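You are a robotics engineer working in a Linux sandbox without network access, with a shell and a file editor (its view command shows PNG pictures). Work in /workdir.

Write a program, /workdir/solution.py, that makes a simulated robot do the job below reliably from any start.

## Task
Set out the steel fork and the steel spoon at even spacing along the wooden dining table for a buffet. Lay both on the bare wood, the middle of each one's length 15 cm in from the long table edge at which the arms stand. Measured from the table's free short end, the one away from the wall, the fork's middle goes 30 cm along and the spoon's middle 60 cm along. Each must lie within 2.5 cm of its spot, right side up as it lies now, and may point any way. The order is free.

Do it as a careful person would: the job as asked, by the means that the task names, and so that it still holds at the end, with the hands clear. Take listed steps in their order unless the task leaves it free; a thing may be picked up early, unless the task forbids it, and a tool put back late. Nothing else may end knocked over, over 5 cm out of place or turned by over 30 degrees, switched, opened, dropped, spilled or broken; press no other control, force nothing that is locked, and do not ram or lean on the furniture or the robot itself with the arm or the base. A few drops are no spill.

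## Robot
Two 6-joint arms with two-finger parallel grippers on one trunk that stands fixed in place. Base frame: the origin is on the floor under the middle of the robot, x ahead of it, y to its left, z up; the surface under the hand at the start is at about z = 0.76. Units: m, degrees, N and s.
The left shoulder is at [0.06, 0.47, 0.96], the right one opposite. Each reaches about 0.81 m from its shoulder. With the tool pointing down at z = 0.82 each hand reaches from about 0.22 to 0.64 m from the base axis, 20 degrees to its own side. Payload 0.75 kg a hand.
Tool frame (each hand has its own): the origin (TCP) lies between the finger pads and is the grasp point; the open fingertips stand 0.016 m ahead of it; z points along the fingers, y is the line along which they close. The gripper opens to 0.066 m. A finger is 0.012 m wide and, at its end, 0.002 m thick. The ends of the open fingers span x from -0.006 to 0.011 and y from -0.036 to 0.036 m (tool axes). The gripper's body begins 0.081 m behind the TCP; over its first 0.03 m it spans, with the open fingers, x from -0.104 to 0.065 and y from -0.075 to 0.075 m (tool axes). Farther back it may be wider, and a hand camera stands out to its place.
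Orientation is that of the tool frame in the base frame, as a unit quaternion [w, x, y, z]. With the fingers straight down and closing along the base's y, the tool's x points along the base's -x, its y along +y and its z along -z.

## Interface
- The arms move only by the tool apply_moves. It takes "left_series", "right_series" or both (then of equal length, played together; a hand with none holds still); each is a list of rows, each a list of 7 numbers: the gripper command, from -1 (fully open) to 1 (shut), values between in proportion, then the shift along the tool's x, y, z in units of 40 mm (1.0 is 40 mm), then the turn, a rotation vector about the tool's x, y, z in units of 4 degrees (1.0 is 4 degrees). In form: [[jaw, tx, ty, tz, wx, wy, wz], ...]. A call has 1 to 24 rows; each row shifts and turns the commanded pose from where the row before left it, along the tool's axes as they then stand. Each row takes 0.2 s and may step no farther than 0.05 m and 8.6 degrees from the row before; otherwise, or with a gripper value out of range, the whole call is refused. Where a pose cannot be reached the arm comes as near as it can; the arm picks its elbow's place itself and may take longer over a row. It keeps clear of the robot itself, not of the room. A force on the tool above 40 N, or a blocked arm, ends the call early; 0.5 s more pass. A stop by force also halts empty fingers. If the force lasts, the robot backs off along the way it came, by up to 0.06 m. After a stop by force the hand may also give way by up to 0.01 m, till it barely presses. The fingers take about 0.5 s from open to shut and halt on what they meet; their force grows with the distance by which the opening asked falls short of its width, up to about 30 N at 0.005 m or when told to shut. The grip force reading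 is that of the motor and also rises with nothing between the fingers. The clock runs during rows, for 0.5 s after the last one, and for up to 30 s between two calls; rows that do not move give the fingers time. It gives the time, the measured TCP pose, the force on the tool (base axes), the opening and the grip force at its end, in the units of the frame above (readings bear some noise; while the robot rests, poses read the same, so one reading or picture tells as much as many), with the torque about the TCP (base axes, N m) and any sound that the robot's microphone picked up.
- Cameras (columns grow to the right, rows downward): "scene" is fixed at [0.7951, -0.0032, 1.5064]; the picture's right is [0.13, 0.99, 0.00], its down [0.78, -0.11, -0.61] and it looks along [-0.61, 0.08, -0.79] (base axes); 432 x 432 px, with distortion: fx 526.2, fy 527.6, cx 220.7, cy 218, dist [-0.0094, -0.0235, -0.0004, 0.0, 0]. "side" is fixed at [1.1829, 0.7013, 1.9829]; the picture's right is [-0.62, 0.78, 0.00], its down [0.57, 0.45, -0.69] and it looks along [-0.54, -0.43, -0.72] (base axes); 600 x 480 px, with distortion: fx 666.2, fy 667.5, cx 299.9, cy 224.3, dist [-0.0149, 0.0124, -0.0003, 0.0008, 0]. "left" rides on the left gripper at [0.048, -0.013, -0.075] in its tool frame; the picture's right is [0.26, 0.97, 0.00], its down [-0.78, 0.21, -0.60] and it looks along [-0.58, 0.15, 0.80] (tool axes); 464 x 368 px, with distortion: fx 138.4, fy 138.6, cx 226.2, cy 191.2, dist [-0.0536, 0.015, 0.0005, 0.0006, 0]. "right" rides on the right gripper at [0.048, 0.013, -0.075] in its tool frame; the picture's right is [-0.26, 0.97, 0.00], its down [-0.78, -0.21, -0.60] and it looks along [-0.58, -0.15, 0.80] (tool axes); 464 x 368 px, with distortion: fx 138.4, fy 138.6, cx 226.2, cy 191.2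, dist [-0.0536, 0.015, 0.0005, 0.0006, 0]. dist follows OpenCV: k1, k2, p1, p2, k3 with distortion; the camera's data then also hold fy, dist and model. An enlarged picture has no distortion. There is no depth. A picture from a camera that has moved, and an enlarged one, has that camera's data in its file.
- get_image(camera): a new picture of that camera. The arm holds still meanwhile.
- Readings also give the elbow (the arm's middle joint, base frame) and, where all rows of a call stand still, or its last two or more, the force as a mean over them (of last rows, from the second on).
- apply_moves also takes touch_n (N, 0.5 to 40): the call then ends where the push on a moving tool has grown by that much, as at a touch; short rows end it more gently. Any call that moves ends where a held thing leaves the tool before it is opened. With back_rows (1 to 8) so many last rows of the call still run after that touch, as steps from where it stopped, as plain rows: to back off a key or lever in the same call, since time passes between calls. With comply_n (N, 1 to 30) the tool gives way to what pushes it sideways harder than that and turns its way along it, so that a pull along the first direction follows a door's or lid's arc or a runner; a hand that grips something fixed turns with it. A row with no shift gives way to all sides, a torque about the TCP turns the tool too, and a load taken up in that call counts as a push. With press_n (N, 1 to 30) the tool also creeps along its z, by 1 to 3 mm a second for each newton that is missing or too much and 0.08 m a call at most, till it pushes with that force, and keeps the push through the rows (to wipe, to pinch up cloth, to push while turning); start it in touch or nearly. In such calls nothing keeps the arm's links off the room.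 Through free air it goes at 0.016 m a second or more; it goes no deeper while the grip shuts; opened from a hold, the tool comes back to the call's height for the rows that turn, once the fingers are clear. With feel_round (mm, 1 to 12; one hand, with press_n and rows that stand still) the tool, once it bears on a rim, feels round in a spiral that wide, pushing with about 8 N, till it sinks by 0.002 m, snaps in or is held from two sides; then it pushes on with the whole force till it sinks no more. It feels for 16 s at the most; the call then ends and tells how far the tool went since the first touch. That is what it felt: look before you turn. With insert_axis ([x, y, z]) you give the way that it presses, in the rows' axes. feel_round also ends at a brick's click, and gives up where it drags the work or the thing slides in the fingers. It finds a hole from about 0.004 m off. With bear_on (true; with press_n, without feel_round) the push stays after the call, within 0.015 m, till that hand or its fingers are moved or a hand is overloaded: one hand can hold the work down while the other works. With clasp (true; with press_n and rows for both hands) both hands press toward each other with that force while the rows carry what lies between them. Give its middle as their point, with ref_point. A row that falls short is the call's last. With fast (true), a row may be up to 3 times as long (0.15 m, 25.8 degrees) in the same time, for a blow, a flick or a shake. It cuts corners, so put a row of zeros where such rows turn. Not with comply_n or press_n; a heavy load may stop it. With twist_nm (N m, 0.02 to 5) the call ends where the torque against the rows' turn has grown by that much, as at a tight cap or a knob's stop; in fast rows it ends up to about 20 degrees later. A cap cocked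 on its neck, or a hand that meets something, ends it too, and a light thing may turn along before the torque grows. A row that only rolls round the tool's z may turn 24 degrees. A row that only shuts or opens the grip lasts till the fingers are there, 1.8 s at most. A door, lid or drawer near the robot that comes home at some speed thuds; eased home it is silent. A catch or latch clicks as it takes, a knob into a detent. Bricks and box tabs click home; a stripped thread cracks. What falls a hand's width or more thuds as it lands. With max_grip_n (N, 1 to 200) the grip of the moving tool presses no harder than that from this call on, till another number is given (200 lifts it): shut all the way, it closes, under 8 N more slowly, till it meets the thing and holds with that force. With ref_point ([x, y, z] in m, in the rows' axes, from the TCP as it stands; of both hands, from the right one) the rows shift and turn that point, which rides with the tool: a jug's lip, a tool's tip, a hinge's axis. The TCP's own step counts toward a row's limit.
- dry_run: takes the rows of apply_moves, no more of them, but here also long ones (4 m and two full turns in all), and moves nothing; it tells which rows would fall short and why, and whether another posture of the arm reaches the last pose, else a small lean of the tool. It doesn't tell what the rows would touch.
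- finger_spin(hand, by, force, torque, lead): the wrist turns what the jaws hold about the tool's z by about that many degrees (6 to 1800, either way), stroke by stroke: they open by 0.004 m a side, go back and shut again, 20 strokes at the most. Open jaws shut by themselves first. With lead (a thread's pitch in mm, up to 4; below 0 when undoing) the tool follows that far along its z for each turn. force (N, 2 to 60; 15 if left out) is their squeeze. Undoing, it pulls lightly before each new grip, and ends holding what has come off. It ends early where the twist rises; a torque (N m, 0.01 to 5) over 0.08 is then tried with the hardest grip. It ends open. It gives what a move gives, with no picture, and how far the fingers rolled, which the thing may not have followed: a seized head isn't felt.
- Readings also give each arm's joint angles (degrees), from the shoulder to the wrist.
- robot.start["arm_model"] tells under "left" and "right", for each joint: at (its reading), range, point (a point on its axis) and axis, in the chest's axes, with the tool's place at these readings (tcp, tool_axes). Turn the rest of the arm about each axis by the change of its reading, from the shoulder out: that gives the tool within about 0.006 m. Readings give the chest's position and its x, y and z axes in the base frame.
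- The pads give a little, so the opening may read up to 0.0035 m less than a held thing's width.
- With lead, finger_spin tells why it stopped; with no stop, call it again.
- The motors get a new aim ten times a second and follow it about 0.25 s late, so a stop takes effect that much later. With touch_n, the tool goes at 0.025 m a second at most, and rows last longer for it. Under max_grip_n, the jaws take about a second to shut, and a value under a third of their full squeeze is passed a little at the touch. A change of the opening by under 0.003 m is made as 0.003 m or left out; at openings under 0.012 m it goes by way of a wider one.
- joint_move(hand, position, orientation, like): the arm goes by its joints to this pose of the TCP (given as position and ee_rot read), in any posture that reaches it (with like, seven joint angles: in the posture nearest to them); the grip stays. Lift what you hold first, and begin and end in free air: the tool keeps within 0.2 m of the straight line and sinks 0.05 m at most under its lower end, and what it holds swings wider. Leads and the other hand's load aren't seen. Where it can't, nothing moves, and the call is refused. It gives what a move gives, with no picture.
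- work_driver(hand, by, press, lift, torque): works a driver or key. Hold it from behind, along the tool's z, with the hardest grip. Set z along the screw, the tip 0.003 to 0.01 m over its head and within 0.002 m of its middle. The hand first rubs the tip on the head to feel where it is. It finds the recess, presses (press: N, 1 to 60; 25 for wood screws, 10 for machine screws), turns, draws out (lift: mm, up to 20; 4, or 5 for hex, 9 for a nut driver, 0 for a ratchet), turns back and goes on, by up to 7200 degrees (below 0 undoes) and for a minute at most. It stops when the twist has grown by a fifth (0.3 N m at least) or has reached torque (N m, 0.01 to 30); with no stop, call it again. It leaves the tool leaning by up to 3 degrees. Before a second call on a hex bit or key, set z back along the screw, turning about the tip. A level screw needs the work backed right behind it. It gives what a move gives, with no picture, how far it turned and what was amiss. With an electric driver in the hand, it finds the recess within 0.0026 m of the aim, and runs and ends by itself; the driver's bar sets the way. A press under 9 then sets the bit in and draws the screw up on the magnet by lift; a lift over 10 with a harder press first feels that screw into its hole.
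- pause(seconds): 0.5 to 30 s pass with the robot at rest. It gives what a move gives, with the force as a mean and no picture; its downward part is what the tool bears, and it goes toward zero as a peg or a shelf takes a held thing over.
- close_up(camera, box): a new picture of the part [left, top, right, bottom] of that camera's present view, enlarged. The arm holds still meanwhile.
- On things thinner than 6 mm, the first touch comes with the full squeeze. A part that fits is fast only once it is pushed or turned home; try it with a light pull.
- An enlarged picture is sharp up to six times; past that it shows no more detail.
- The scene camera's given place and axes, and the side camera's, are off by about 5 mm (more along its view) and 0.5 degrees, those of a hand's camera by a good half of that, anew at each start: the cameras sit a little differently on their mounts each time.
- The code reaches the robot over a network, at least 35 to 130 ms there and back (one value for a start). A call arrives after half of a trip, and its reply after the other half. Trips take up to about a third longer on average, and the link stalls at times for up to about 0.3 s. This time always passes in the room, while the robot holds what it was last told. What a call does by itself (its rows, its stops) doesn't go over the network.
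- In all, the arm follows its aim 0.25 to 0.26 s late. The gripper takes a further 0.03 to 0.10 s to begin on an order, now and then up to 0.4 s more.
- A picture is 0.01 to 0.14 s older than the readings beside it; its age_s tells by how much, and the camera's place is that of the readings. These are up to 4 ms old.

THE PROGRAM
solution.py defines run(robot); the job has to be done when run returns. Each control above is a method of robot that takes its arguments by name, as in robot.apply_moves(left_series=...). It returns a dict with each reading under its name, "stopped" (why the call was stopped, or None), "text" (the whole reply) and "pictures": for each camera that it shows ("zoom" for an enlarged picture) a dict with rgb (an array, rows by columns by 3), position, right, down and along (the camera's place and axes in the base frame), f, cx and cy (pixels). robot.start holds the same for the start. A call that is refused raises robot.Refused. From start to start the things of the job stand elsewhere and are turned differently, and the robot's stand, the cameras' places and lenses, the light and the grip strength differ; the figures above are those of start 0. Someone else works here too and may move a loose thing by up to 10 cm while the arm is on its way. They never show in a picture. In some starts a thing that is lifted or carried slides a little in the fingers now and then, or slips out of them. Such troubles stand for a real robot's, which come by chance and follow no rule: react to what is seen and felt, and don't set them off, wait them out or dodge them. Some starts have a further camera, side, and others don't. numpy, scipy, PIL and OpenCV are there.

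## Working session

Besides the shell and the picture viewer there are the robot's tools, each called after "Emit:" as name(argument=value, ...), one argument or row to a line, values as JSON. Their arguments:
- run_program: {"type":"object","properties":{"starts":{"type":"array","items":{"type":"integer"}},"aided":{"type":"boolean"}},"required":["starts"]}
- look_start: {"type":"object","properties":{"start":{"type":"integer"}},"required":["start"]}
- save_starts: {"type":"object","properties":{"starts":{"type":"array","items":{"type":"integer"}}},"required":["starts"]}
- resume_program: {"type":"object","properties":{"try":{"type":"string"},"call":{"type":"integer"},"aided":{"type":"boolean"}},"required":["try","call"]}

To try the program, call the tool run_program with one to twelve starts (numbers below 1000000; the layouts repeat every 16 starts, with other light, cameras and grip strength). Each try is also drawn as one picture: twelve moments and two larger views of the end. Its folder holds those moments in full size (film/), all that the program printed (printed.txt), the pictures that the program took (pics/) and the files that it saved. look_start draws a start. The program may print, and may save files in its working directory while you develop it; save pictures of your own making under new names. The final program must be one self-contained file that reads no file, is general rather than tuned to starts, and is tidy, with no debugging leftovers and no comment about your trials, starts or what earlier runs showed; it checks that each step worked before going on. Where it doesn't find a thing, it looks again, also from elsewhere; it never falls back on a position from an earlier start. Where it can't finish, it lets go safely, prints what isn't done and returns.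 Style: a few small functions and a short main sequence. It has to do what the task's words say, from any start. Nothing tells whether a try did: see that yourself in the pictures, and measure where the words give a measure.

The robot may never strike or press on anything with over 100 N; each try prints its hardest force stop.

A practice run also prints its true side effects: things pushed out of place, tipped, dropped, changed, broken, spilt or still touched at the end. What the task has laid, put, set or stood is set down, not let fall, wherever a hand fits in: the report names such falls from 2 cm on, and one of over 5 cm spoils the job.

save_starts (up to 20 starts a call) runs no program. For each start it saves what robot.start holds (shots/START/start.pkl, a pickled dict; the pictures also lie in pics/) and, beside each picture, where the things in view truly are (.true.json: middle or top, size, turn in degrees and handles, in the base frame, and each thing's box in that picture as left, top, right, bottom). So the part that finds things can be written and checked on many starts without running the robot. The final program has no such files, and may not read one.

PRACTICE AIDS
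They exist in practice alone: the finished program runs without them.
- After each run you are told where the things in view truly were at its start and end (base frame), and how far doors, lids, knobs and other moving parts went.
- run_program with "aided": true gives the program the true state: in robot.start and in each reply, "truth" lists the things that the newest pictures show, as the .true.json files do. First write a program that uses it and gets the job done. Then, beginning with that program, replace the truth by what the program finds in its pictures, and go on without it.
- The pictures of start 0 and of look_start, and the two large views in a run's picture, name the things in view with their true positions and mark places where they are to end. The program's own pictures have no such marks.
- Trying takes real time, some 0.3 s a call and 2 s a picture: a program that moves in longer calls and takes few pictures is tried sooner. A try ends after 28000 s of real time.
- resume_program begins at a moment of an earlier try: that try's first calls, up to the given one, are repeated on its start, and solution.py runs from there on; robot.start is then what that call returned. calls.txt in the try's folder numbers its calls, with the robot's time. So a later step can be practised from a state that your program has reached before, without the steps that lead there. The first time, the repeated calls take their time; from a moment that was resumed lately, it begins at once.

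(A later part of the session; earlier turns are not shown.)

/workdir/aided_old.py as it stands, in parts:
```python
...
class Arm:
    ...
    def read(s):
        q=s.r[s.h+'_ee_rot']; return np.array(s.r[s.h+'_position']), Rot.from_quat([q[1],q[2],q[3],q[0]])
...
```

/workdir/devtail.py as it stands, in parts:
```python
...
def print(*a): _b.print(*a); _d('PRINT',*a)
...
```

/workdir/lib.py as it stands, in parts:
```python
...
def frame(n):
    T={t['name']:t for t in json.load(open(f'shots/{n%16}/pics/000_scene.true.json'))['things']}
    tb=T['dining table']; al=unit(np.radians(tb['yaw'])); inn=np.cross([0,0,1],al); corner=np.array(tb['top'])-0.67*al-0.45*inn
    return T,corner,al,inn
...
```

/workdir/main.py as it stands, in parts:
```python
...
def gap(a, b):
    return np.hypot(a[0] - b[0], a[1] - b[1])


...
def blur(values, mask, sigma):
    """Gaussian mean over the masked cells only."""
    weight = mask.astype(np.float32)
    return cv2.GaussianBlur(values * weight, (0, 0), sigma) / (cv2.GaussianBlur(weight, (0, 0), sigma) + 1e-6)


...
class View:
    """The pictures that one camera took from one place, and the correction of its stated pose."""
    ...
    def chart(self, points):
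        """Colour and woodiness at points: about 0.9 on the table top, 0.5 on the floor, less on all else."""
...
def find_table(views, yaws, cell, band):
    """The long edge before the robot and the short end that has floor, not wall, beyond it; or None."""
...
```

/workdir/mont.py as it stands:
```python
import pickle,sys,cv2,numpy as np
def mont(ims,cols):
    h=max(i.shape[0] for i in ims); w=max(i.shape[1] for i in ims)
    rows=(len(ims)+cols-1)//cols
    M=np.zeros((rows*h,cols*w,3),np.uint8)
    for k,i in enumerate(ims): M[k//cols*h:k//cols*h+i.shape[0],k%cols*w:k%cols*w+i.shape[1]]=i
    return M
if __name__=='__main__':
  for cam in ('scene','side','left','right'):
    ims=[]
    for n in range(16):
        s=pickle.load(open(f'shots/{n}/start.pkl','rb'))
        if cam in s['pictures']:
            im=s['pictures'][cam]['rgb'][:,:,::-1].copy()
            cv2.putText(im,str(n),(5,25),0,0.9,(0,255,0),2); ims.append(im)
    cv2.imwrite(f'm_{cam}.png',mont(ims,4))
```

```bash
cd /workdir && cat -n main.py | sed -n 1,320p
```

```text
     1	"""Set out the fork and the spoon on their spots along the dining table.
     2	
     3	Pictures are charted onto the plane of the table top, and their camera poses are corrected until
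     4	they agree on the grain of the wood. That puts the table's edges, the utensils and the true pose
     5	of a hand into one frame.
     6	"""
     7	import itertools
     8	from collections import namedtuple
     9	
    10	import cv2
    11	import numpy as np
    12	from scipy.ndimage import map_coordinates
    13	from scipy.optimize import least_squares, minimize
    14	from scipy.spatial.distance import cdist
    15	from scipy.spatial.transform import Rotation as Rot
    16	
    17	SPOTS = {"fork": (0.30, 0.15), "spoon": (0.60, 0.15)}  # from the free end, in from the near edge
    18	OUTLINES = {  # stations from the handle's end to the tip, and the half width at each
    19	    "fork": ([-0.096, 0.017, 0.036, 0.048, 0.096], [0.0085, 0.005, 0.006, 0.012, 0.012]),
    20	    "spoon": ([-0.094, 0.012, 0.035, 0.041, 0.051, 0.065, 0.079, 0.09, 0.096],
    21	              [0.0085, 0.005, 0.007, 0.013, 0.018, 0.021, 0.018, 0.012, 0.003]),
    22	}
    23	TABLE_Z = 0.76
    24	NEAR_TOLERANCE, FAR_TOLERANCE = 0.011, 0.019  # as seen by a hand, and by the fixed cameras
    25	ROUNDS = 20
    26	TIP, WRIST = 0.016, 0.2  # the fingertips ahead of the TCP, the wrist behind it
    27	STRETCH = 0.588  # the most that is asked from shoulder to wrist
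    28	OPEN, WIDE, AJAR, SHUT = -1.0, -0.6, -0.1, 1.0
    29	WIDE_BOXES, CLOSE_BOXES = [[20, 0, 240, 175], [224, 0, 444, 175]], [[100, 0, 360, 220]]
    30	UP, FLAT = np.array([0.0, 0.0, 1.0]), np.array([1.0, 1.0, 0.0])
    31	
    32	Edge = namedtuple("Edge", "length yaw offset")
    33	Item = namedtuple("Item", "score middle yaw")
    34	
    35	
    36	class Setback(Exception):
    37	    """A step did not work."""
    38	
    39	
    40	def expect(condition, trouble):
    41	    if not condition:
    42	        raise Setback(trouble)
    43	
    44	
    45	# ---------------------------------------------------------------- geometry
    46	
    47	def unit(yaw):
    48	    return np.array([np.cos(yaw), np.sin(yaw), 0.0])
    49	
    50	
    51	def gap(a, b):
    52	    return np.hypot(a[0] - b[0], a[1] - b[1])
    53	
    54	
    55	def fold(yaw, near):
    56	    """Of the two directions along a line, the one closer to near."""
    57	    return near + (yaw - near + np.pi / 2) % np.pi - np.pi / 2
    58	
    59	
    60	def downward(yaw):
    61	    """The tool pointing down, with its fingers closing across the direction yaw."""
    62	    return Rot.from_euler("yz", [np.pi, yaw])
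    63	
    64	
    65	def lattice(centre, half, cell, yaw=0.0):
    66	    """Points of a square grid on the table top; its first index runs along yaw."""
    67	    steps = np.arange(-round(half / cell), round(half / cell) + 1) * cell
    68	    middle = np.array([centre[0], centre[1], TABLE_Z])
    69	    return middle + steps[:, None, None] * unit(yaw) + steps[None, :, None] * unit(yaw + np.pi / 2)
    70	
    71	
    72	def clearance(item, place, others):
    73	    """How far the item, laid at place, would stay from the other utensil, axis to axis."""
    74	    stations = np.linspace(-0.095, 0.095, 15)[:, None]
    75	    axis = place + stations * unit(item.yaw)
    76	    return min((cdist(axis, other.middle + stations * unit(other.yaw)).min() for other in others), default=1.0)
    77	
    78	
    79	# ---------------------------------------------------------------- pictures
    80	
    81	def blur(values, mask, sigma):
    82	    """Gaussian mean over the masked cells only."""
    83	    weight = mask.astype(np.float32)
    84	    return cv2.GaussianBlur(values * weight, (0, 0), sigma) / (cv2.GaussianBlur(weight, (0, 0), sigma) + 1e-6)
    85	
    86	
    87	def morph(mask, operation, radius):
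    88	    size = 2 * max(1, round(radius)) + 1
    89	    disc = cv2.getStructuringElement(cv2.MORPH_ELLIPSE, (size, size))
    90	    return cv2.morphologyEx(mask.astype(np.uint8), operation, disc) > 0
    91	
    92	
    93	def colours(picture, rays):
    94	    """The picture's colour along each ray from its camera, and which rays it shows."""
    95	    local = (rays @ np.array([picture["right"], picture["down"], picture["along"]]).T).astype(np.float32)
    96	    depth = np.maximum(local[..., 2], 1e-3)
    97	    x, y = local[..., 0] / depth, local[..., 1] / depth
    98	    k1, k2, p1, p2, k3 = picture.get("dist", np.zeros(5))
    99	    r2 = np.minimum(x * x + y * y, 9.0)
   100	    gain = 1 + r2 * (k1 + r2 * (k2 + r2 * k3))
   101	    u = (x * gain + 2 * p1 * x * y + p2 * (r2 + 2 * x * x)) * picture["f"] + picture["cx"]
   102	    v = (y * gain + p1 * (r2 + 2 * y * y) + 2 * p2 * x * y) * picture.get("fy", picture["f"]) + picture["cy"]
   103	    rows, columns = picture["rgb"].shape[:2]
   104	    shown = (r2 < 5) & (u > 1) & (u < columns - 2) & (v > 1) & (v < rows - 2)
   105	    rgb = cv2.remap(picture["rgb"], u.astype(np.float32), v.astype(np.float32), cv2.INTER_LINEAR)
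   106	    return rgb.astype(np.float32) * shown[..., None], shown
   107	
   108	
   109	class View:
   110	    """The pictures that one camera took from one place, and the correction of its stated pose."""
   111	
   112	    def __init__(self, camera, plain, enlarged=()):
   113	        self.camera, self.plain, self.enlarged = camera, plain, enlarged
   114	        self.on_hand = camera in ("left", "right")
   115	        yellow = plain["rgb"][..., 1].astype(float) - plain["rgb"][..., 2]
   116	        self.wood_yellow = float(np.clip(np.percentile(yellow, 95), 60, 90))
   117	        self.stated = np.array(plain["position"])
   118	        self.error = np.zeros(6)  # rotation vector and shift
   119	        self.spread = np.repeat([np.radians(4.0 if self.on_hand else 0.4), 0.005], 3)
   120	
   121	    def rays(self, points):
   122	        return (points - self.stated - self.error[3:]) @ Rot.from_rotvec(self.error[:3]).as_matrix()
   123	
   124	    def hits(self, rays, error):
   125	        """Where the rays meet the table top under a given correction."""
   126	        start, rays = self.stated + error[3:], rays @ Rot.from_rotvec(error[:3]).as_matrix().T
   127	        return start[:2] + rays[:, :2] * ((TABLE_Z - start[2]) / rays[:, 2:])
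   128	
   129	    def chart(self, points):
   130	        """Colour and woodiness at points: about 0.9 on the table top, 0.5 on the floor, less on all else."""
   131	        rays = self.rays(points)
   132	        rgb, shown = colours(self.plain, rays)
   133	        for picture in self.enlarged:
   134	            sharp, inside = colours(picture, rays)
   135	            inside &= shown
   136	            rgb[inside] = sharp[inside] * rgb[inside].sum(0) / (sharp[inside].sum(0) + 1)
   137	        red, green, blue = np.moveaxis(rgb, -1, 0)
   138	        return rgb, (green - blue) / np.sqrt(0.3 * self.wood_yellow * (red + 30))
   139	
   140	
   141	def photograph(robot, camera, boxes=None):
   142	    """A new view with enlargements of the given boxes, or else of its four quarters."""
   143	    plain = robot.get_image(camera=camera)["pictures"][camera]
   144	    if boxes is None:
   145	        height, width = plain["rgb"].shape[0] // 2, plain["rgb"].shape[1] // 2
   146	        boxes = [[x, y, x + width, y + height] for x in (0, width) for y in (0, height)]
   147	    return View(camera, plain, [robot.close_up(camera=camera, box=box)["pictures"]["zoom"] for box in boxes])
   148	
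   149	
   150	# ---------------------------------------------------------------- aligning views on the grain
   151	
   152	def grain(view, points, cell, scale):
   153	    """Texture of the wood at the given scale, free of shading, and where it is valid."""
   154	    rgb, woodiness = view.chart(points)
   155	    wood = morph(cv2.GaussianBlur(woodiness, (0, 0), 0.003 / cell) > 0.62, cv2.MORPH_ERODE, 0.004 / cell)
   156	    light = np.log(rgb[..., 1] + rgb[..., 2] + 12)
   157	    detail = blur(light, wood, scale / cell) - blur(light, wood, 4 * scale / cell)
   158	    return wood * detail / np.sqrt(blur(detail ** 2, wood, 8 * scale / cell) + 1e-5), wood
   159	
   160	
   161	def aim_roughly(view, references, centre, half):
   162	    """Search all small turns of a hand's camera for the one at which its grain fits the references."""
   163	    cell, scale = 0.004, max(0.003, 0.012 * (view.stated[2] - TABLE_Z))
   164	    points = lattice(centre, half, cell)
   165	    charts, masks = zip(*(grain(other, points, cell, scale) for other in references))
   166	    known = np.pad(sum(charts) / np.sqrt(np.maximum(1, sum(masks))), 1)
   167	    values, valid = grain(view, points, cell, scale)
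   168	    stride = 1 + valid.sum() // 2500
   169	    rays, values = view.rays(points[valid][::stride]), values[valid][::stride]
   170	
   171	    def fit(turn):
   172	        cells = np.rint((view.hits(rays, np.r_[turn, 0, 0, 0]) - points[0, 0, :2]) / cell) + 1
   173	        cells = np.clip(cells, 0, len(known) - 1).astype(int)
   174	        return known[cells[:, 0], cells[:, 1]] @ values
   175	
   176	    view.error[:3] = max(np.radians(list(itertools.product(np.arange(-9, 9.1, 1.2), repeat=3))), key=fit)
   177	
   178	
   179	def match_patches(first, second, reach):
   180	    """Pairs of cells at which patches of one grain chart are found again in another."""
   181	    (a, a_valid), (b, b_valid) = first, second
   182	    size, pairs = 14, []
   183	    cover = cv2.blur((a_valid & b_valid).astype(np.float32), (2 * size + 1, 2 * size + 1))
   184	    far = size + reach
   185	    for i, j in itertools.product(range(far, len(a) - far, size), repeat=2):
   186	        if cover[i, j] < 0.8:
   187	            continue
   188	        score = cv2.matchTemplate(b[i - far:i + far + 1, j - far:j + far + 1],
   189	                                  a[i - size:i + size + 1, j - size:j + size + 1], cv2.TM_CCOEFF_NORMED)
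   190	        p, q = np.unravel_index(score.argmax(), score.shape)
   191	        if score[p, q] > 0.5 and 0 < p < 2 * reach and 0 < q < 2 * reach:
   192	            fine = [(s[0] - s[2]) / (2 * (s[0] - 2 * s[1] + s[2]) - 1e-9)
   193	                    for s in (score[p - 1:p + 2, q], score[p, q - 1:q + 2])]
   194	            pairs.append([(i, j, 0), (i + p - reach + fine[0], j + q - reach + fine[1], 0)])
   195	    return np.array(pairs).reshape(-1, 2, 3)
   196	
   197	
   198	def adjust(views, links, cell):
   199	    """Correct the views so that the linked rays meet on the table; count the pairs that then do."""
   200	    def gaps(errors):
   201	        tried = dict(zip(views, errors.reshape(-1, 6)))
   202	        return np.concatenate([(a.hits(a_rays, tried[a]) - b.hits(b_rays, tried.get(b, b.error)))
   203	                               / (1 + tried[a][5] / (a.stated[2] - TABLE_Z))
   204	                               for a, a_rays, b, b_rays in links]) / cell
   205	
   206	    errors, spread = np.ravel([view.error for view in views]), np.ravel([view.spread for view in views])
   207	    for width in (8, 4, 2, 1, 1):
   208	        weight = 1 / np.hypot(1, np.linalg.norm(gaps(errors), axis=1, keepdims=True) / width)
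   209	        errors = least_squares(lambda e: np.r_[(gaps(e) * weight).ravel(), e / spread], errors, x_scale=spread).x
   210	    for view, error in zip(views, errors.reshape(-1, 6)):
   211	        view.error = error
   212	    return int(np.sum(np.linalg.norm(gaps(errors), axis=1) < 1))
   213	
   214	
   215	def align(views, references, centre, half, cell=0.002):
   216	    """Make the views agree with each other and with the references; count the agreeing patches."""
   217	    for view in views:
   218	        if view.on_hand:
   219	            aim_roughly(view, references or [other for other in views if not other.on_hand], centre, half)
   220	    points = lattice(centre, half, cell)
   221	    charts = {view: grain(view, points, cell, cell) for view in references}
   222	    for reach in (12, 5):
   223	        charts.update({view: grain(view, points, cell, cell) for view in views})
   224	        links = []
   225	        for a, b in [*itertools.combinations(views, 2), *itertools.product(views, references)]:
   226	            found = points[0, 0] + match_patches(charts[a], charts[b], reach) * cell
   227	            links.append((a, a.rays(found[:, 0]), b, b.rays(found[:, 1])))
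   228	        agreeing = adjust(views, links, cell)
   229	    return agreeing
   230	
   231	
   232	# ---------------------------------------------------------------- the table
   233	
   234	class Table:
   235	    """The frame at the table's free near corner, with the aligned views that later ones refer to."""
   236	
   237	    def __init__(self, near, end):
   238	        self.yaw, self.inward, self.along = near.yaw, unit(near.yaw), unit(end.yaw)
   239	        self.corner = near.offset * self.inward + end.offset * self.along + TABLE_Z * UP
   240	        self.centre = self.point(0.42, 0.22)
   241	        self.views = []
   242	
   243	    def point(self, along, inward):
   244	        return self.corner + along * self.along + inward * self.inward
   245	
   246	    def margin(self, point):
   247	        return min((point - self.corner) @ self.along, (point - self.corner) @ self.inward)
   248	
   249	
   250	def ground(views, points):
   251	    """+1 where the views mostly see the table top, -1 where they see the floor past it, else 0."""
   252	    votes = 0
   253	    for view in views:
   254	        rgb, woodiness = view.chart(points)
   255	        votes = votes + np.where(woodiness > 0.68, 1, -1) * ((woodiness > 0.35) & (rgb[..., 0] > 55))
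   256	    return np.sign(votes)
   257	
   258	
   259	def best_edge(points, sides, yaws, cell, band, lowest):
   260	    """The line with top on one side and floor on the other over the greatest length; yaw points into the top."""
   261	    bins, count, edges = np.arange(lowest - band, 1.5, cell), round(band / cell), []
   262	    for yaw in yaws:
   263	        total = np.cumsum(np.histogram(points @ unit(yaw), bins, weights=sides)[0])
   264	        strips = (total[count:] - total[:-count]) * cell / count
   265	        lengths = np.sqrt(np.maximum(0, strips[count:]) * np.maximum(0, -strips[:-count]))
   266	        edges.append(Edge(lengths.max(), yaw, bins[lengths.argmax() + count + 1]))
   267	    return max(edges)
   268	
   269	
   270	def find_table(views, yaws, cell, band):
   271	    """The long edge before the robot and the short end that has floor, not wall, beyond it; or None."""
   272	    points = lattice((0.5, 0), 1.1, cell, yaw=0.3)
   273	    sides = ground(views, points)
   274	    points, sides = points[sides != 0], sides[sides != 0]
   275	    near = best_edge(points, sides, yaws, cell, band, lowest=0.1)
   276	    beside = abs(points @ unit(near.yaw) - near.offset - 0.25) < 0.25
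   277	    end = best_edge(points[beside], sides[beside], [near.yaw - np.pi / 2, near.yaw + np.pi / 2], cell, 0.1, -1.5)
   278	    return Table(near, end) if near.length > 0.3 and end.length > 0.18 else None
   279	
   280	
   281	# ---------------------------------------------------------------- the utensils
   282	
   283	def steel(view, points, cell):
   284	    """How much each cell looks like steel (0 to 1) against the wood round it, and where the top is seen."""
   285	    woodiness = view.chart(points)[1]
   286	    wood = morph(woodiness > 0.62, cv2.MORPH_OPEN, 0.003 / cell)
   287	    top = morph(wood, cv2.MORPH_CLOSE, 0.03 / cell)
   288	    around = np.maximum(blur(woodiness, wood, 0.01 / cell), 0.6)
   289	    return top * np.clip((0.92 - woodiness / around) / 0.45, 0, 1), top
   290	
   291	
   292	def silhouette(name, yaw, cell):
   293	    """Grid points in a utensil's own axes, those inside its outline, and those in a band round it."""
   294	    points = lattice((0, 0), 0.11, cell, -yaw)
   295	    inside = abs(points[..., 1]) < np.interp(points[..., 0], *OUTLINES[name], left=0, right=0)
   296	    return points, inside, morph(inside, cv2.MORPH_DILATE, 0.008 / cell) & ~inside
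   297	
   298	
   299	def candidates(chart, middles, cell, count=6):
   300	    """The poses (x, y, yaw) at which the chart looks most like a utensil."""
   301	    best, yaws = -1, 0
   302	    for yaw in np.radians(np.arange(0, 360, 6)):
   303	        _, inside, band = silhouette("fork", yaw, cell)
   304	        score = cv2.matchTemplate(chart, np.float32(inside / inside.sum() - band / band.sum()), cv2.TM_CCORR)
   305	        yaws, best = np.where(score > best, yaw, yaws), np.maximum(score, best)
   306	    for _ in range(count):
   307	        peak = np.unravel_index(best.argmax(), best.shape)
   308	        away, yaw = middles - middles[peak], yaws[peak]
   309	        best[np.hypot(away @ unit(yaw) / 0.15, away @ unit(yaw + np.pi / 2) / 0.025) < 1] = -1
   310	        yield np.r_[middles[peak][:2], yaw]
   311	
   312	
   313	def fit_outline(name, chart, origin, cell, start):
   314	    """Slide and turn an outline from the pose start to its best correlation with the chart."""
   315	    points, inside, band = silhouette(name, 0, 0.001)
   316	    local, shape = points[inside | band], inside[inside | band] - inside[inside | band].mean()
   317	
   318	    def misfit(pose):
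   319	        spots = pose[:2] + local[:, :1] * unit(pose[2])[:2] + local[:, 1:2] * unit(pose[2] + np.pi / 2)[:2]
   320	        seen = map_coordinates(chart, ((spots - origin[:2]) / cell).T, order=1)
```

```bash
cd /workdir && cat -n main.py | sed -n 320,620p; cat devtail.py; cat lib.py; cat t19.py
```

```text
   320	        seen = map_coordinates(chart, ((spots - origin[:2]) / cell).T, order=1)
   321	        return -np.mean(seen * shape) / (shape.std() * np.hypot(seen.std(), 0.05))
   322	
   323	    simplex = start + np.vstack([np.zeros(3), np.diag([0.004, 0.004, 0.04])])
   324	    found = minimize(misfit, start, method="Nelder-Mead", options=dict(initial_simplex=simplex, xatol=2e-4))
   325	    return Item(-found.fun, np.r_[found.x[:2], TABLE_Z], found.x[2])
   326	
   327	
   328	def find_items(views, centre, half, cell=0.002):
   329	    """The utensils that the views show round centre, by name."""
   330	    points = lattice(centre, half + 0.11, cell)
   331	    charts, masks = zip(*(steel(view, points + 0.003 * UP, cell) for view in views))
   332	    chart = np.float32(sum(charts) / np.maximum(1, sum(masks)))
   333	    fits = [(name, fit_outline(name, chart, points[0, 0], cell, start + [0, 0, flip]))
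   334	            for start in candidates(chart, lattice(centre, half, cell), cell)
   335	            for name in OUTLINES for flip in (0, np.pi)]
   336	    items = {}
   337	    for name, fit in sorted(fits, key=lambda pair: -pair[1].score):
   338	        if fit.score > 0.7 and name not in items and all(gap(fit.middle, i.middle) > 0.02 for i in items.values()):
   339	            items[name] = fit
   340	    return items
   341	
   342	
   343	# ---------------------------------------------------------------- the arms
   344	
   345	class Arm:
   346	    """One arm, with its last command and with how far its true pose lies from its readings."""
   347	
   348	    def __init__(self, robot, side):
   349	        self.robot, self.side, self.reply = robot, side, robot.start
   350	        self.sign = 1 if side == "left" else -1
   351	        self.shoulder = np.add(robot.start["chest position"], robot.start["arm_model"][side]["point"][1])
   352	        self.position, self.rotation = self.measured()
   353	        self.jaw, self.offset, self.twist = OPEN, np.zeros(3), Rot.identity()
   354	
   355	    def reading(self, name):
   356	        return self.reply[f"{self.side}_{name}"]
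   357	
   358	    def measured(self):
   359	        return np.array(self.reading("position")), Rot.from_quat(np.roll(self.reading("ee_rot"), -1))
   360	
   361	    def holds(self):
   362	        return self.jaw == SHUT and self.reading("grip_width") > 0.004 and self.reading("gripper_force") > 5
   363	
   364	    def distance(self, point):
   365	        return gap(point, self.shoulder)
   366	
   367	    def azimuth(self, point):
   368	        return np.arctan2(point[1] - self.shoulder[1], point[0] - self.shoulder[0])
   369	
   370	    def move(self, position, rotation=None, step=0.035):
   371	        """Go to a pose along a straight line; tell whether the hand got there."""
   372	        rotation = self.rotation if rotation is None else rotation
   373	        shift, turn = position - self.position, (self.rotation.inv() * rotation).as_rotvec()
   374	        count = int(np.ceil(max(1, np.linalg.norm(shift) / step, np.degrees(np.linalg.norm(turn)) / 7)))
   375	        axes = [self.rotation * Rot.from_rotvec(turn * row / count) for row in range(count)]
   376	        rows = [np.r_[self.jaw, now.inv().apply(shift / count) / 0.04, np.degrees(turn / count) / 4].tolist()
   377	                for now in axes]
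   378	        for first in range(0, count, 24):
   379	            self.reply = self.robot.apply_moves(**{f"{self.side}_series": rows[first:first + 24]})
   380	            if self.reply["stopped"]:
   381	                self.position, self.rotation = self.measured()
   382	                return False
   383	        self.position, self.rotation = position, rotation
   384	        return gap(self.measured()[0], position) < 0.025
   385	
   386	    def grip(self, jaw):
   387	        """Set the fingers; a stop by force halts them, so the order may need repeating."""
   388	        self.jaw = jaw
   389	        return self.move(self.position) or self.move(self.position)
   390	
   391	    def hover(self, point, height, yaw):
   392	        """Hold the open hand upright above a point, or as near to it as the arm reaches."""
   393	        reach = np.sqrt((STRETCH - 0.01) ** 2 - (TABLE_Z + height + WRIST - self.shoulder[2]) ** 2)
   394	        foot = self.shoulder * FLAT + min(reach, self.distance(point)) * unit(self.azimuth(point))
   395	        self.jaw = OPEN
   396	        return self.move(foot + (TABLE_Z + height) * UP, downward(yaw))
   397	
   398	    def park(self, turn=0.0):
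   399	        """Hold the hand high up before its shoulder, clear of the table and of the cameras' sight."""
   400	        return self.hover([0.3, 0.42 * self.sign], 0.34, self.sign * turn)
   401	
   402	    def calibrate(self, view):
   403	        """Learn the hand's true pose from an aligned view of its camera."""
   404	        lever = self.measured()[0] - view.stated
   405	        self.twist = Rot.from_rotvec(view.error[:3])
   406	        self.offset = view.error[3:] + self.twist.apply(lever) - lever
   407	
   408	    def level(self, yaw):
   409	        """The commanded rotation at which the tool truly points down."""
   410	        return self.twist.inv() * downward(yaw)
   411	
   412	    def pose(self, point, height, rotation, toward, most):
   413	        """The command for fingertips above a point, leaning toward a direction as far as the reach needs; or None."""
   414	        for lean in np.radians(np.arange(0, most, 0.5)):
   415	            leaned = Rot.from_rotvec(lean * np.cross(unit(toward), UP)) * rotation
   416	            position = point + (TIP + height) * UP - (self.twist * leaned).apply([0, 0, TIP]) * FLAT - self.offset
   417	            if np.linalg.norm(position - leaned.apply([0, 0, WRIST]) - self.shoulder) < STRETCH:
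   418	                return position, leaned
   419	        return None
   420	
   421	    def above(self, height):
   422	        """The commanded position at which the fingertips stand that high, straight over where they are."""
   423	        return self.position * FLAT + (TABLE_Z + TIP + height - self.offset[2]) * UP
   424	
   425	    def land(self):
   426	        """Lower the fingertips in small steps till the table stops them, then ease off; tell whether it did."""
   427	        self.move(self.above(0.002), step=0.006)
   428	        heights = [np.inf, self.measured()[0][2]]
   429	        for _ in range(12):
   430	            self.move(self.position - 0.003 * UP)
   431	            heights.append(self.measured()[0][2])
   432	            if heights[-3] - heights[-1] < 0.0015 and heights[-1] - self.position[2] > 0.005:
   433	                self.move(self.position + 0.005 * UP)
   434	                return True
   435	        return False
   436	
   437	    def let_go(self):
   438	        """Set down whatever is held, open the fingers and rise clear."""
   439	        if self.holds():
   440	            self.land()
   441	            self.move(self.position + 0.002 * UP)
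   442	        self.grip(min(self.jaw, AJAR))
   443	        if self.position[2] < self.above(0.05)[2]:
   444	            self.move(self.above(0.06), step=0.02)
   445	
   446	
   447	# ---------------------------------------------------------------- looking
   448	
   449	def sweep(robot, arms, table, inward):
   450	    """Views from the hands' cameras at three places along the table."""
   451	    points, views = [table.point(along, inward) for along in (0.12, 0.36, 0.6)], []
   452	    for arm in arms:
   453	        for point in points:
   454	            if arm is min(arms, key=lambda other: other.distance(point)):
   455	                arm.hover(point, 0.34, table.yaw - arm.sign * np.radians(15))
   456	                views.append(photograph(robot, arm.side, WIDE_BOXES))
   457	        arm.park()
   458	    return views
   459	
   460	
   461	def survey(robot, arms):
   462	    """Find the table's corner roughly from all cameras, then exactly from above it."""
   463	    seen = [View(camera, picture) for camera, picture in robot.start["pictures"].items()]
   464	    cameras = [view.camera for view in seen if not view.on_hand]
   465	    for turn in np.radians([0, 50, -50]):
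   466	        for arm in arms:
   467	            arm.park(turn)
   468	        fixed = [photograph(robot, camera) for camera in cameras]
   469	        seen += fixed + [photograph(robot, arm.side, []) for arm in arms]
   470	        guess = find_table(seen, np.radians(np.arange(-75, 76, 1.5)), cell=0.008, band=0.06)
   471	        if guess is None:
   472	            continue
   473	        views = sweep(robot, arms, guess, 0.13)
   474	        agreeing = align(views + fixed, [], guess.centre, 0.5)
   475	        table = find_table(views, guess.yaw + np.radians(np.arange(-10, 10, 0.1)), cell=0.003, band=0.02)
   476	        if agreeing > 200 and table and gap(table.centre, guess.centre) < 0.15:
   477	            table.views = views + fixed
   478	            return table
   479	        seen += views
   480	    raise Setback("the table's edges were not found")
   481	
   482	
   483	def find_both(robot, arms, table):
   484	    """Where the utensils lie now: by the fixed cameras and, for any that these miss, by the hands'."""
   485	    for arm in arms:
   486	        arm.park()
   487	    views = []
   488	    for earlier in table.views:
   489	        if not earlier.on_hand:
   490	            views.append(photograph(robot, earlier.camera))
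   491	            views[-1].error = earlier.error
   492	    items = find_items(views, table.centre, 0.42)
   493	    for inward in (0.2, 0.35):
   494	        if len(items) < len(SPOTS):
   495	            views = sweep(robot, arms, table, inward)
   496	            align(views, table.views, table.centre, 0.5)
   497	            items = {**items, **find_items(views, table.centre, 0.42)}
   498	    return items
   499	
   500	
   501	def inspect(arm, table, name, item, height):
   502	    """Look at a utensil from close above, which also tells where the hand truly is."""
   503	    expect(arm.hover(item.middle - 0.01 * unit(item.yaw), height, item.yaw), f"the hand did not get above the {name}")
   504	    view = photograph(arm.robot, arm.side, CLOSE_BOXES)
   505	    expect(align([view], table.views, item.middle, 0.25) > 30, f"the wood round the {name} was not recognised")
   506	    arm.calibrate(view)
   507	    seen = find_items([view], item.middle, 0.12).get(name)
   508	    expect(seen and gap(seen.middle, item.middle) < 0.04, f"the {name} was not where it had been")
   509	    return seen._replace(yaw=fold(seen.yaw, item.yaw))
   510	
   511	
   512	# ---------------------------------------------------------------- handling
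   513	
   514	def pick(arm, name, pose):
   515	    """Pinch a utensil's middle with the fingertips on the table, and lift it a little."""
   516	    arm.jaw = AJAR
   517	    expect(arm.move(*pose) and arm.land(), f"the fingers did not get down to the {name}")
   518	    arm.grip(SHUT)
   519	    expect(arm.holds(), f"the fingers missed the {name}")
   520	    arm.move(arm.above(0.04), step=0.015)
   521	    expect(arm.holds(), f"the {name} slipped as it was lifted")
   522	
   523	
   524	def put(arm, name, place):
   525	    """Carry the held utensil low over the table and set it down at place."""
   526	    pose = arm.pose(place, 0.026, arm.rotation, arm.azimuth(place), most=25)
   527	    expect(pose, f"the place for the {name} is out of reach")
   528	    arrived = arm.move(*pose, step=0.02)
   529	    expect(arm.holds(), f"the {name} slipped as it was carried")
   530	    expect(arrived, f"the {name} did not get to its place")
   531	    arm.let_go()
   532	
   533	
   534	def rake(arm, table, name, item):
   535	    """Draw a utensil that lies too far out for a pinch nearer, broadside, with both fingertips."""
   536	    yaw = fold(item.yaw + np.pi / 2, arm.azimuth(item.middle))
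   537	    pose = arm.pose(item.middle + 0.035 * unit(yaw), 0.03, arm.level(yaw), yaw, most=42)
   538	    expect(pose and table.margin(item.middle - 0.08 * unit(yaw)) > 0.05, f"the {name} is out of reach")
   539	    arm.jaw = WIDE
   540	    expect(arm.move(*pose) and arm.land(), f"the fingers did not get behind the {name}")
   541	    arm.move(arm.position - 0.11 * unit(yaw), step=0.008)
   542	    arm.move(arm.position + 0.01 * unit(yaw))
   543	    arm.let_go()
   544	
   545	
   546	def plan(arms, table, items, astray):
   547	    """The utensil with the clearest spot, the arm for it, and the clear place in reach nearest to that spot."""
   548	    def room(name, place):
   549	        return clearance(items[name], place, [item for other, item in items.items() if other != name])
   550	
   551	    name = max(astray, key=lambda name: room(name, table.point(*SPOTS[name])))
   552	    spot, middle = table.point(*SPOTS[name]), items[name].middle
   553	    arm = min(arms, key=lambda arm: 10 * max(arm.distance(middle), 0.6) + arm.distance(spot))
   554	    reach = max(STRETCH, min(arm.distance(spot) for arm in arms))
   555	    places = [spot] + [table.point(along, inward) for along in np.arange(0.14, 0.65, 0.02) for inward in (0.13, 0.2, 0.27)]
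   556	    places = [place for place in places if arm.distance(place) <= reach and room(name, place) > 0.045]
   557	    expect(places, f"there is no clear place for the {name}")
   558	    return name, arm, min(places, key=lambda place: gap(place, spot))
   559	
   560	
   561	def bring(arm, table, name, item, place):
   562	    """Move a utensil toward place; tell whether the hand's camera then sees it on its spot."""
   563	    item = item._replace(yaw=fold(item.yaw, arm.azimuth(item.middle)))
   564	    for _ in range(4):
   565	        item = inspect(arm, table, name, item, 0.16)
   566	        if gap(item.middle, place) < NEAR_TOLERANCE:
   567	            return gap(item.middle, table.point(*SPOTS[name])) < NEAR_TOLERANCE
   568	        item = inspect(arm, table, name, item, 0.065)
   569	        pose = arm.pose(item.middle, 0.02, arm.level(item.yaw), item.yaw, most=30)
   570	        if pose is None:
   571	            rake(arm, table, name, item)
   572	            return False
   573	        pick(arm, name, pose)
   574	        put(arm, name, place)
   575	        item = item._replace(middle=place)
   576	    return False
   577	
   578	
   579	def set_out(robot, arms, table):
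   580	    """Look and act in turn till both utensils lie on their spots; give the names of any that don't."""
   581	    placed = {}
   582	    for remaining in range(ROUNDS, -1, -1):
   583	        items = find_both(robot, arms, table)
   584	        done = {name for name, item in items.items()
   585	                if placed.get(name) and gap(item.middle, table.point(*SPOTS[name])) < FAR_TOLERANCE}
   586	        astray = [name for name in items if name not in done]
   587	        if not astray or not remaining:
   588	            return [name for name in SPOTS if name not in done]
   589	        try:
   590	            name, arm, place = plan(arms, table, items, astray)
   591	            placed[name] = False
   592	            placed[name] = bring(arm, table, name, items[name], place)
   593	        except Setback as trouble:
   594	            print(f"Looking again: {trouble}.")
   595	            for arm in arms:
   596	                arm.let_go()
   597	
   598	
   599	def run(robot):
   600	    arms = [Arm(robot, side) for side in ("left", "right")]
   601	    try:
   602	        missing = set_out(robot, arms, survey(robot, arms))
   603	        expect(not missing, "not seen on its spot: " + ", ".join(missing))
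   604	        print("The fork and the spoon lie on their spots.")
   605	    except (Setback, robot.Refused) as trouble:
   606	        print(f"Not done: {trouble}.")
   607	        for arm in arms:
   608	            arm.let_go()
   609	            arm.park()


# ---- dev only
import pickle as _pk, builtins as _b, time as _t
_LOG=[]
def _d(*a):
    with open('dbg.txt','a') as f: _b.print(*a,file=f)
np.set_printoptions(precision=3,suppress=True,linewidth=200)
def _wrap(name,show):
    f=globals()[name]
    def g(*a,**k):
        t=_t.time(); r=f(*a,**k); _d(name,'%.1fs'%(_t.time()-t),show(r,*a)); return r
    globals()[name]=g
_wrap('align',lambda r,v,*a:(r,[(x.camera,np.degrees(x.error[:3]).round(1),(x.error[3:]*1000).round()) for x in v]))
_wrap('best_edge',lambda r,*a:np.array([r.length,np.degrees(r.yaw),r.offset]))
_wrap('find_items',lambda r,*a:{n:(round(i.score,2),i.middle[:2],round(np.degrees(i.yaw)%360)) for n,i in r.items()})
_wrap('plan',lambda r,*a:(r[0],r[1].side,r[2]))
_wrap('survey',lambda r,*a:(r.point(0.3,0.15),r.point(0.6,0.15)))
_mv=Arm.move
def _move(s,p,R=None,step=0.035):
    ok=_mv(s,p,R,step); m,Q=s.measured()
    _d('   ',s.side,'t',s.reply['t'],m,'err',((m-s.position)*1000).round(),'lean %.0f'%np.degrees(np.arccos(-(s.twist*Q).apply([0,0,1])[2])),'F',s.reading('ft_force'),'w',s.reading('grip_width'),s.reading('gripper_force'),'' if ok else 'FAIL '+str(s.reply['stopped'])[:90])
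    return ok
Arm.move=_move
_ph=photograph
def photograph(robot,camera,boxes=None):
    v=_ph(robot,camera,boxes); _LOG.append(dict(camera=camera,plain=v.plain,enlarged=v.enlarged,view=v)); return v
def print(*a): _b.print(*a); _d('PRINT',*a)
_run=run
def run(robot):
    PRE(robot)
    try: _run(robot)
    finally:
        for l in _LOG: l['error']=l.pop('view').error
        _pk.dump(dict(start=robot.start['pictures'],log=_LOG),open('log.pkl','wb'))
def PRE(robot): pass
import json,os,pickle,sys,glob,time,numpy as np,cv2
from main import *
import main
from mont import mont
np.set_printoptions(precision=2,suppress=True,linewidth=200)
def frame(n):
    T={t['name']:t for t in json.load(open(f'shots/{n%16}/pics/000_scene.true.json'))['things']}
    tb=T['dining table']; al=unit(np.radians(tb['yaw'])); inn=np.cross([0,0,1],al); corner=np.array(tb['top'])-0.67*al-0.45*inn
    return T,corner,al,inn
def shots():
    for n in sorted(map(int,os.listdir('shots'))): yield n,pickle.load(open(f'shots/{n}/start.pkl','rb'))['pictures']
from lib import *
def woodcol(p,q):
    px=cv2.blur(p['rgb'].astype('f4'),(5,5)).reshape(-1,3); y=px[:,1]-px[:,2]
    return np.median(px[y>=np.percentile(y,q)],0)
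D=[]
for n,P in shots():
    T,corner,al,inn=frame(n)
    for c,p in P.items(): D.append((n,c,p,T,corner,al,inn,woodcol(p,95)))
W=np.array([d[-1] for d in D]); print(np.median(W,0))
fo=np.array([d[0]%16==5 and d[1]=='right' for d in D])
print('yellow floor-only',np.sort(W[fo,1]-W[fo,2])); print('others',[(d[0],d[1],int(d[-1][1]-d[-1][2])) for d,f in zip(D,fo) if not f and d[-1][1]-d[-1][2]<60])
W0=np.median(W,0)
for mode in ('old','new'):
    R=[];K=[]
    for (n,c,p,T,corner,al,inn,w),f in zip(D,fo):
        if f: continue
        pts=lattice(corner+0.4*al+0.2*inn,0.7,0.006); a=(pts-corner)@al; i=(pts-corner)@inn
        v=View(c,p); rgb,y=v.chart(pts)
        if mode=='new':
            rgb=rgb*np.float32(W0/w); y=(rgb[...,1]-rgb[...,2])/np.sqrt(0.3*(W0[1]-W0[2])*(rgb[...,0]+30))
        lit=morph(rgb[...,0]>85,cv2.MORPH_ERODE,3); m=0.06 if v.on_hand else 0.03
        for t in (T.get('fork'),T.get('spoon')):
            d=pts-t['centre']; u=unit(np.radians(t['yaw'])); lit&=~((abs(d@u)<0.09+m)&(abs(d@np.cross(UP,u))<0.01+m))
        top=lit&(a>m)&(a<0.72)&(i>m)&(i<0.38); fl=lit&(a<-0.12)&(a>-0.3)&(i>0)&(i<0.6)
        g=lambda m,p: np.percentile(y[m],p) if m.sum()>300 else np.full(len(p),np.nan)
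        R.append(np.r_[g(top,[10,50]),g(fl,[50,90])]); K.append((n,c))
    R=np.array(R); print(mode,'top10 top50 floor50 floor90'); print(np.nanpercentile(R,[0,1,10,50,90,99,100],axis=0).T)
    print([(K[j],R[j]) for j in range(len(K)) if R[j,1]<0.75 or R[j,2]>0.63 or K[j] in((61,'right'),(260,'right'))])
```

```bash
cd /workdir && ls; ls runs | tail -40; ls shots | wc -l; cat t17.py t18.py; nproc
```

```text
aided_old.py
c.txt
devtail.py
geo.py
h.txt
lib.py
m_left.png
m_right.png
m_scene.png
m_side.png
main.py
mont.py
p2.py
perc.py
perc_old.py
pics
runs
shots
solution.py
start0
summ.py
surv.pkl
surv2.pkl
t1.py
t10.py
t11.py
t12.py
t13.py
t14.py
t15.py
t16.py
t17.py
t18.py
t19.py
t2.py
t3.py
t4.py
t5.py
t6.py
t7.py
t8.py
t9.py
tab.py
v.png
002_start0
003_start5
005_start0
005_start5
006_start5
006_start9
007_start18
007_start19
007_start5
008_start32
008_start33
008_start36
008_start38
008_start39
008_start40
008_start41
008_start42
008_start43
008_start44
008_start45
008_start46
010_start48
010_start85
011_start49
011_start50
011_start51
011_start52
011_start54
011_start55
011_start56
011_start57
011_start58
011_start59
011_start60
011_start61
131
from lib import *
R=[]
for n,P in shots():
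    T,corner,al,inn=frame(n)
    pts=lattice(corner+0.4*al+0.2*inn,0.7,0.005); a=(pts-corner)@al; i=(pts-corner)@inn
    for c,p in P.items():
        rgb,sh=colours(p,pts-p['position'])
        top=sh&(rgb[...,0]>100)&(a>0.04)&(a<0.75)&(i>0.04)&(i<0.4)
        if top.sum()<500 or (n%16==5 and c=='right'): continue
        m=np.median(rgb[top],0); R.append((n,c,m[0],m[1]/m[0],m[2]/m[0],(p['rgb'][...,0]>253).mean(),p['rgb']))
A=np.array([r[2:6] for r in R]); print(len(A)); print(np.percentile(A,[0,1,5,50,95,99,100],axis=0).T)
ims=[]
for k,sg in ((0,1),(0,-1),(1,1),(1,-1),(2,1),(2,-1)):
    for j in np.argsort(sg*A[:,k])[:5]:
        im=cv2.resize(R[j][6][:,:,::-1],(300,250)); cv2.putText(im,'%d %s %.0f %.2f %.2f'%R[j][:5],(3,15),0,0.55,(0,255,0),2); ims.append(im)
cv2.imwrite('v.png',mont(ims,5))
from lib import *
R=[]
for n in sorted(map(int,os.listdir('shots'))):
    s=pickle.load(open(f'shots/{n}/start.pkl','rb'))
    R.append(np.r_[n,s['left_position'],s['right_position'],len(s['pictures']),s['left_ee_rot'],s['chest position']])
R=np.array(R); print(np.percentile(R,[0,5,50,95,100],axis=0)); print(R[R[:,0]==203])
ims=[]
for n in (61,260,203):
    P=pickle.load(open(f'shots/{n}/start.pkl','rb'))['pictures']
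    ims+=[cv2.resize(P[c]['rgb'][:,:,::-1],(464,368)) for c in ('scene','side','left','right')]
cv2.imwrite('v.png',mont(ims,4))
print({k:v for k,v in P['left'].items() if k!='rgb'})
2
```

```bash
cd /workdir && cp main.py main_v1.py && python - <<'EOF'
s=open('main.py').read()
s=s.replace('''TABLE_Z = 0.76
''','''TABLE_Z = 0.76
WOOD = np.float32([230, 166, 88])  # the colour to which every camera's picture of the top is balanced
''')
s=s.replace('''        yellow = plain["rgb"][..., 1].astype(float) - plain["rgb"][..., 2]
        self.wood_yellow = float(np.clip(np.percentile(yellow, 95), 60, 90))
''','''        pixels = cv2.blur(np.float32(plain["rgb"]), (5, 5)).reshape(-1, 3)
        yellow = pixels[:, 1] - pixels[:, 2]
        self.balance = WOOD / (np.median(pixels[yellow >= np.percentile(yellow, 95)], axis=0) + 1)
''')
s=s.replace('''        red, green, blue = np.moveaxis(rgb, -1, 0)
        return rgb, (green - blue) / np.sqrt(0.3 * self.wood_yellow * (red + 30))
''','''        rgb *= self.balance
        return rgb, (rgb[..., 1] - rgb[..., 2]) / np.sqrt(23.4 * (rgb[..., 0] + 30))
''')
s=s.replace('''    """+1 where the views mostly see the table top, -1 where they see the floor past it, else 0."""
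    votes = 0
    for view in views:
        rgb, woodiness = view.chart(points)
        votes = votes + np.where(woodiness > 0.68, 1, -1) * ((woodiness > 0.35) & (rgb[..., 0] > 55))
    return np.sign(votes)
''','''    """+1 where the views mostly see the table top, -1 where they see the floor past it, else 0."""
    votes = 0
    for view in views:
        rgb, woodiness = view.chart(points)
        weight = (1 if view.on_hand else 10) * ((woodiness > 0.35) & (rgb[..., 0] > 55))
        votes = votes + np.where(woodiness > 0.69, weight, -weight)
    return np.sign(votes)
''')
open('main.py','w').write(s)
EOF
cat > t20.py <<'EOF'
# coarse table from start pictures only, with / without side
from lib import *
import multiprocessing as mp
def one(n):
    P=pickle.load(open(f'shots/{n}/start.pkl','rb'))['pictures']
    T,corner,al,inn=frame(n); out=[]
    for use in (('scene','side','left','right'),('scene','left','right')):
        t=find_table([View(c,P[c]) for c in use],np.radians(np.arange(-75,76,1.5)),cell=0.008,band=0.06)
        out.append(np.nan if t is None else gap(t.centre,corner+0.42*al+0.22*inn))
    return n,out
ns=sorted(map(int,os.listdir('shots')))
with mp.Pool(2) as p: R=p.map(one,ns)
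A=np.array([r[1] for r in R]); print(np.nanpercentile(A,[50,90,99,100],axis=0).T*1000, np.isnan(A).sum(0))
print([(n,n%16,np.round(o,3)) for n,o in R if not max(o)<0.06 or np.isnan(o).any()])
EOF
time python t20.py
```

```text
[[  12.79   31.01 1178.12 1374.53]
 [  17.03   44.4  1213.58 1484.72]] [ 3 11]
[(5, 5, array([nan, nan])), (12, 12, array([0.01,  nan])), (14, 14, array([nan, nan])), (18, 2, array([0.01,  nan])), (20, 4, array([0.  , 0.15])), (26, 10, array([0.01,  nan])), (31, 15, array([ nan, 0.06])), (37, 5, array([0.6, 0.6])), (53, 5, array([0.69, 0.53])), (69, 5, array([1.36, 1.36])), (208, 0, array([0.01,  nan])), (211, 3, array([0.04,  nan])), (213, 5, array([0.02, 1.49])), (236, 12, array([0.01, 0.06])), (245, 5, array([0.57, 0.57])), (251, 11, array([0.01,  nan])), (259, 3, array([0.02,  nan])), (261, 5, array([0.59, 0.6 ])), (263, 7, array([0.02,  nan])), (277, 5, array([0.56, 0.56])), (278, 6, array([0.04,  nan])), (6005, 5, array([1.38, 0.55]))]
real	0m8.708s
user	0m15.516s
sys	0m0.923s
```

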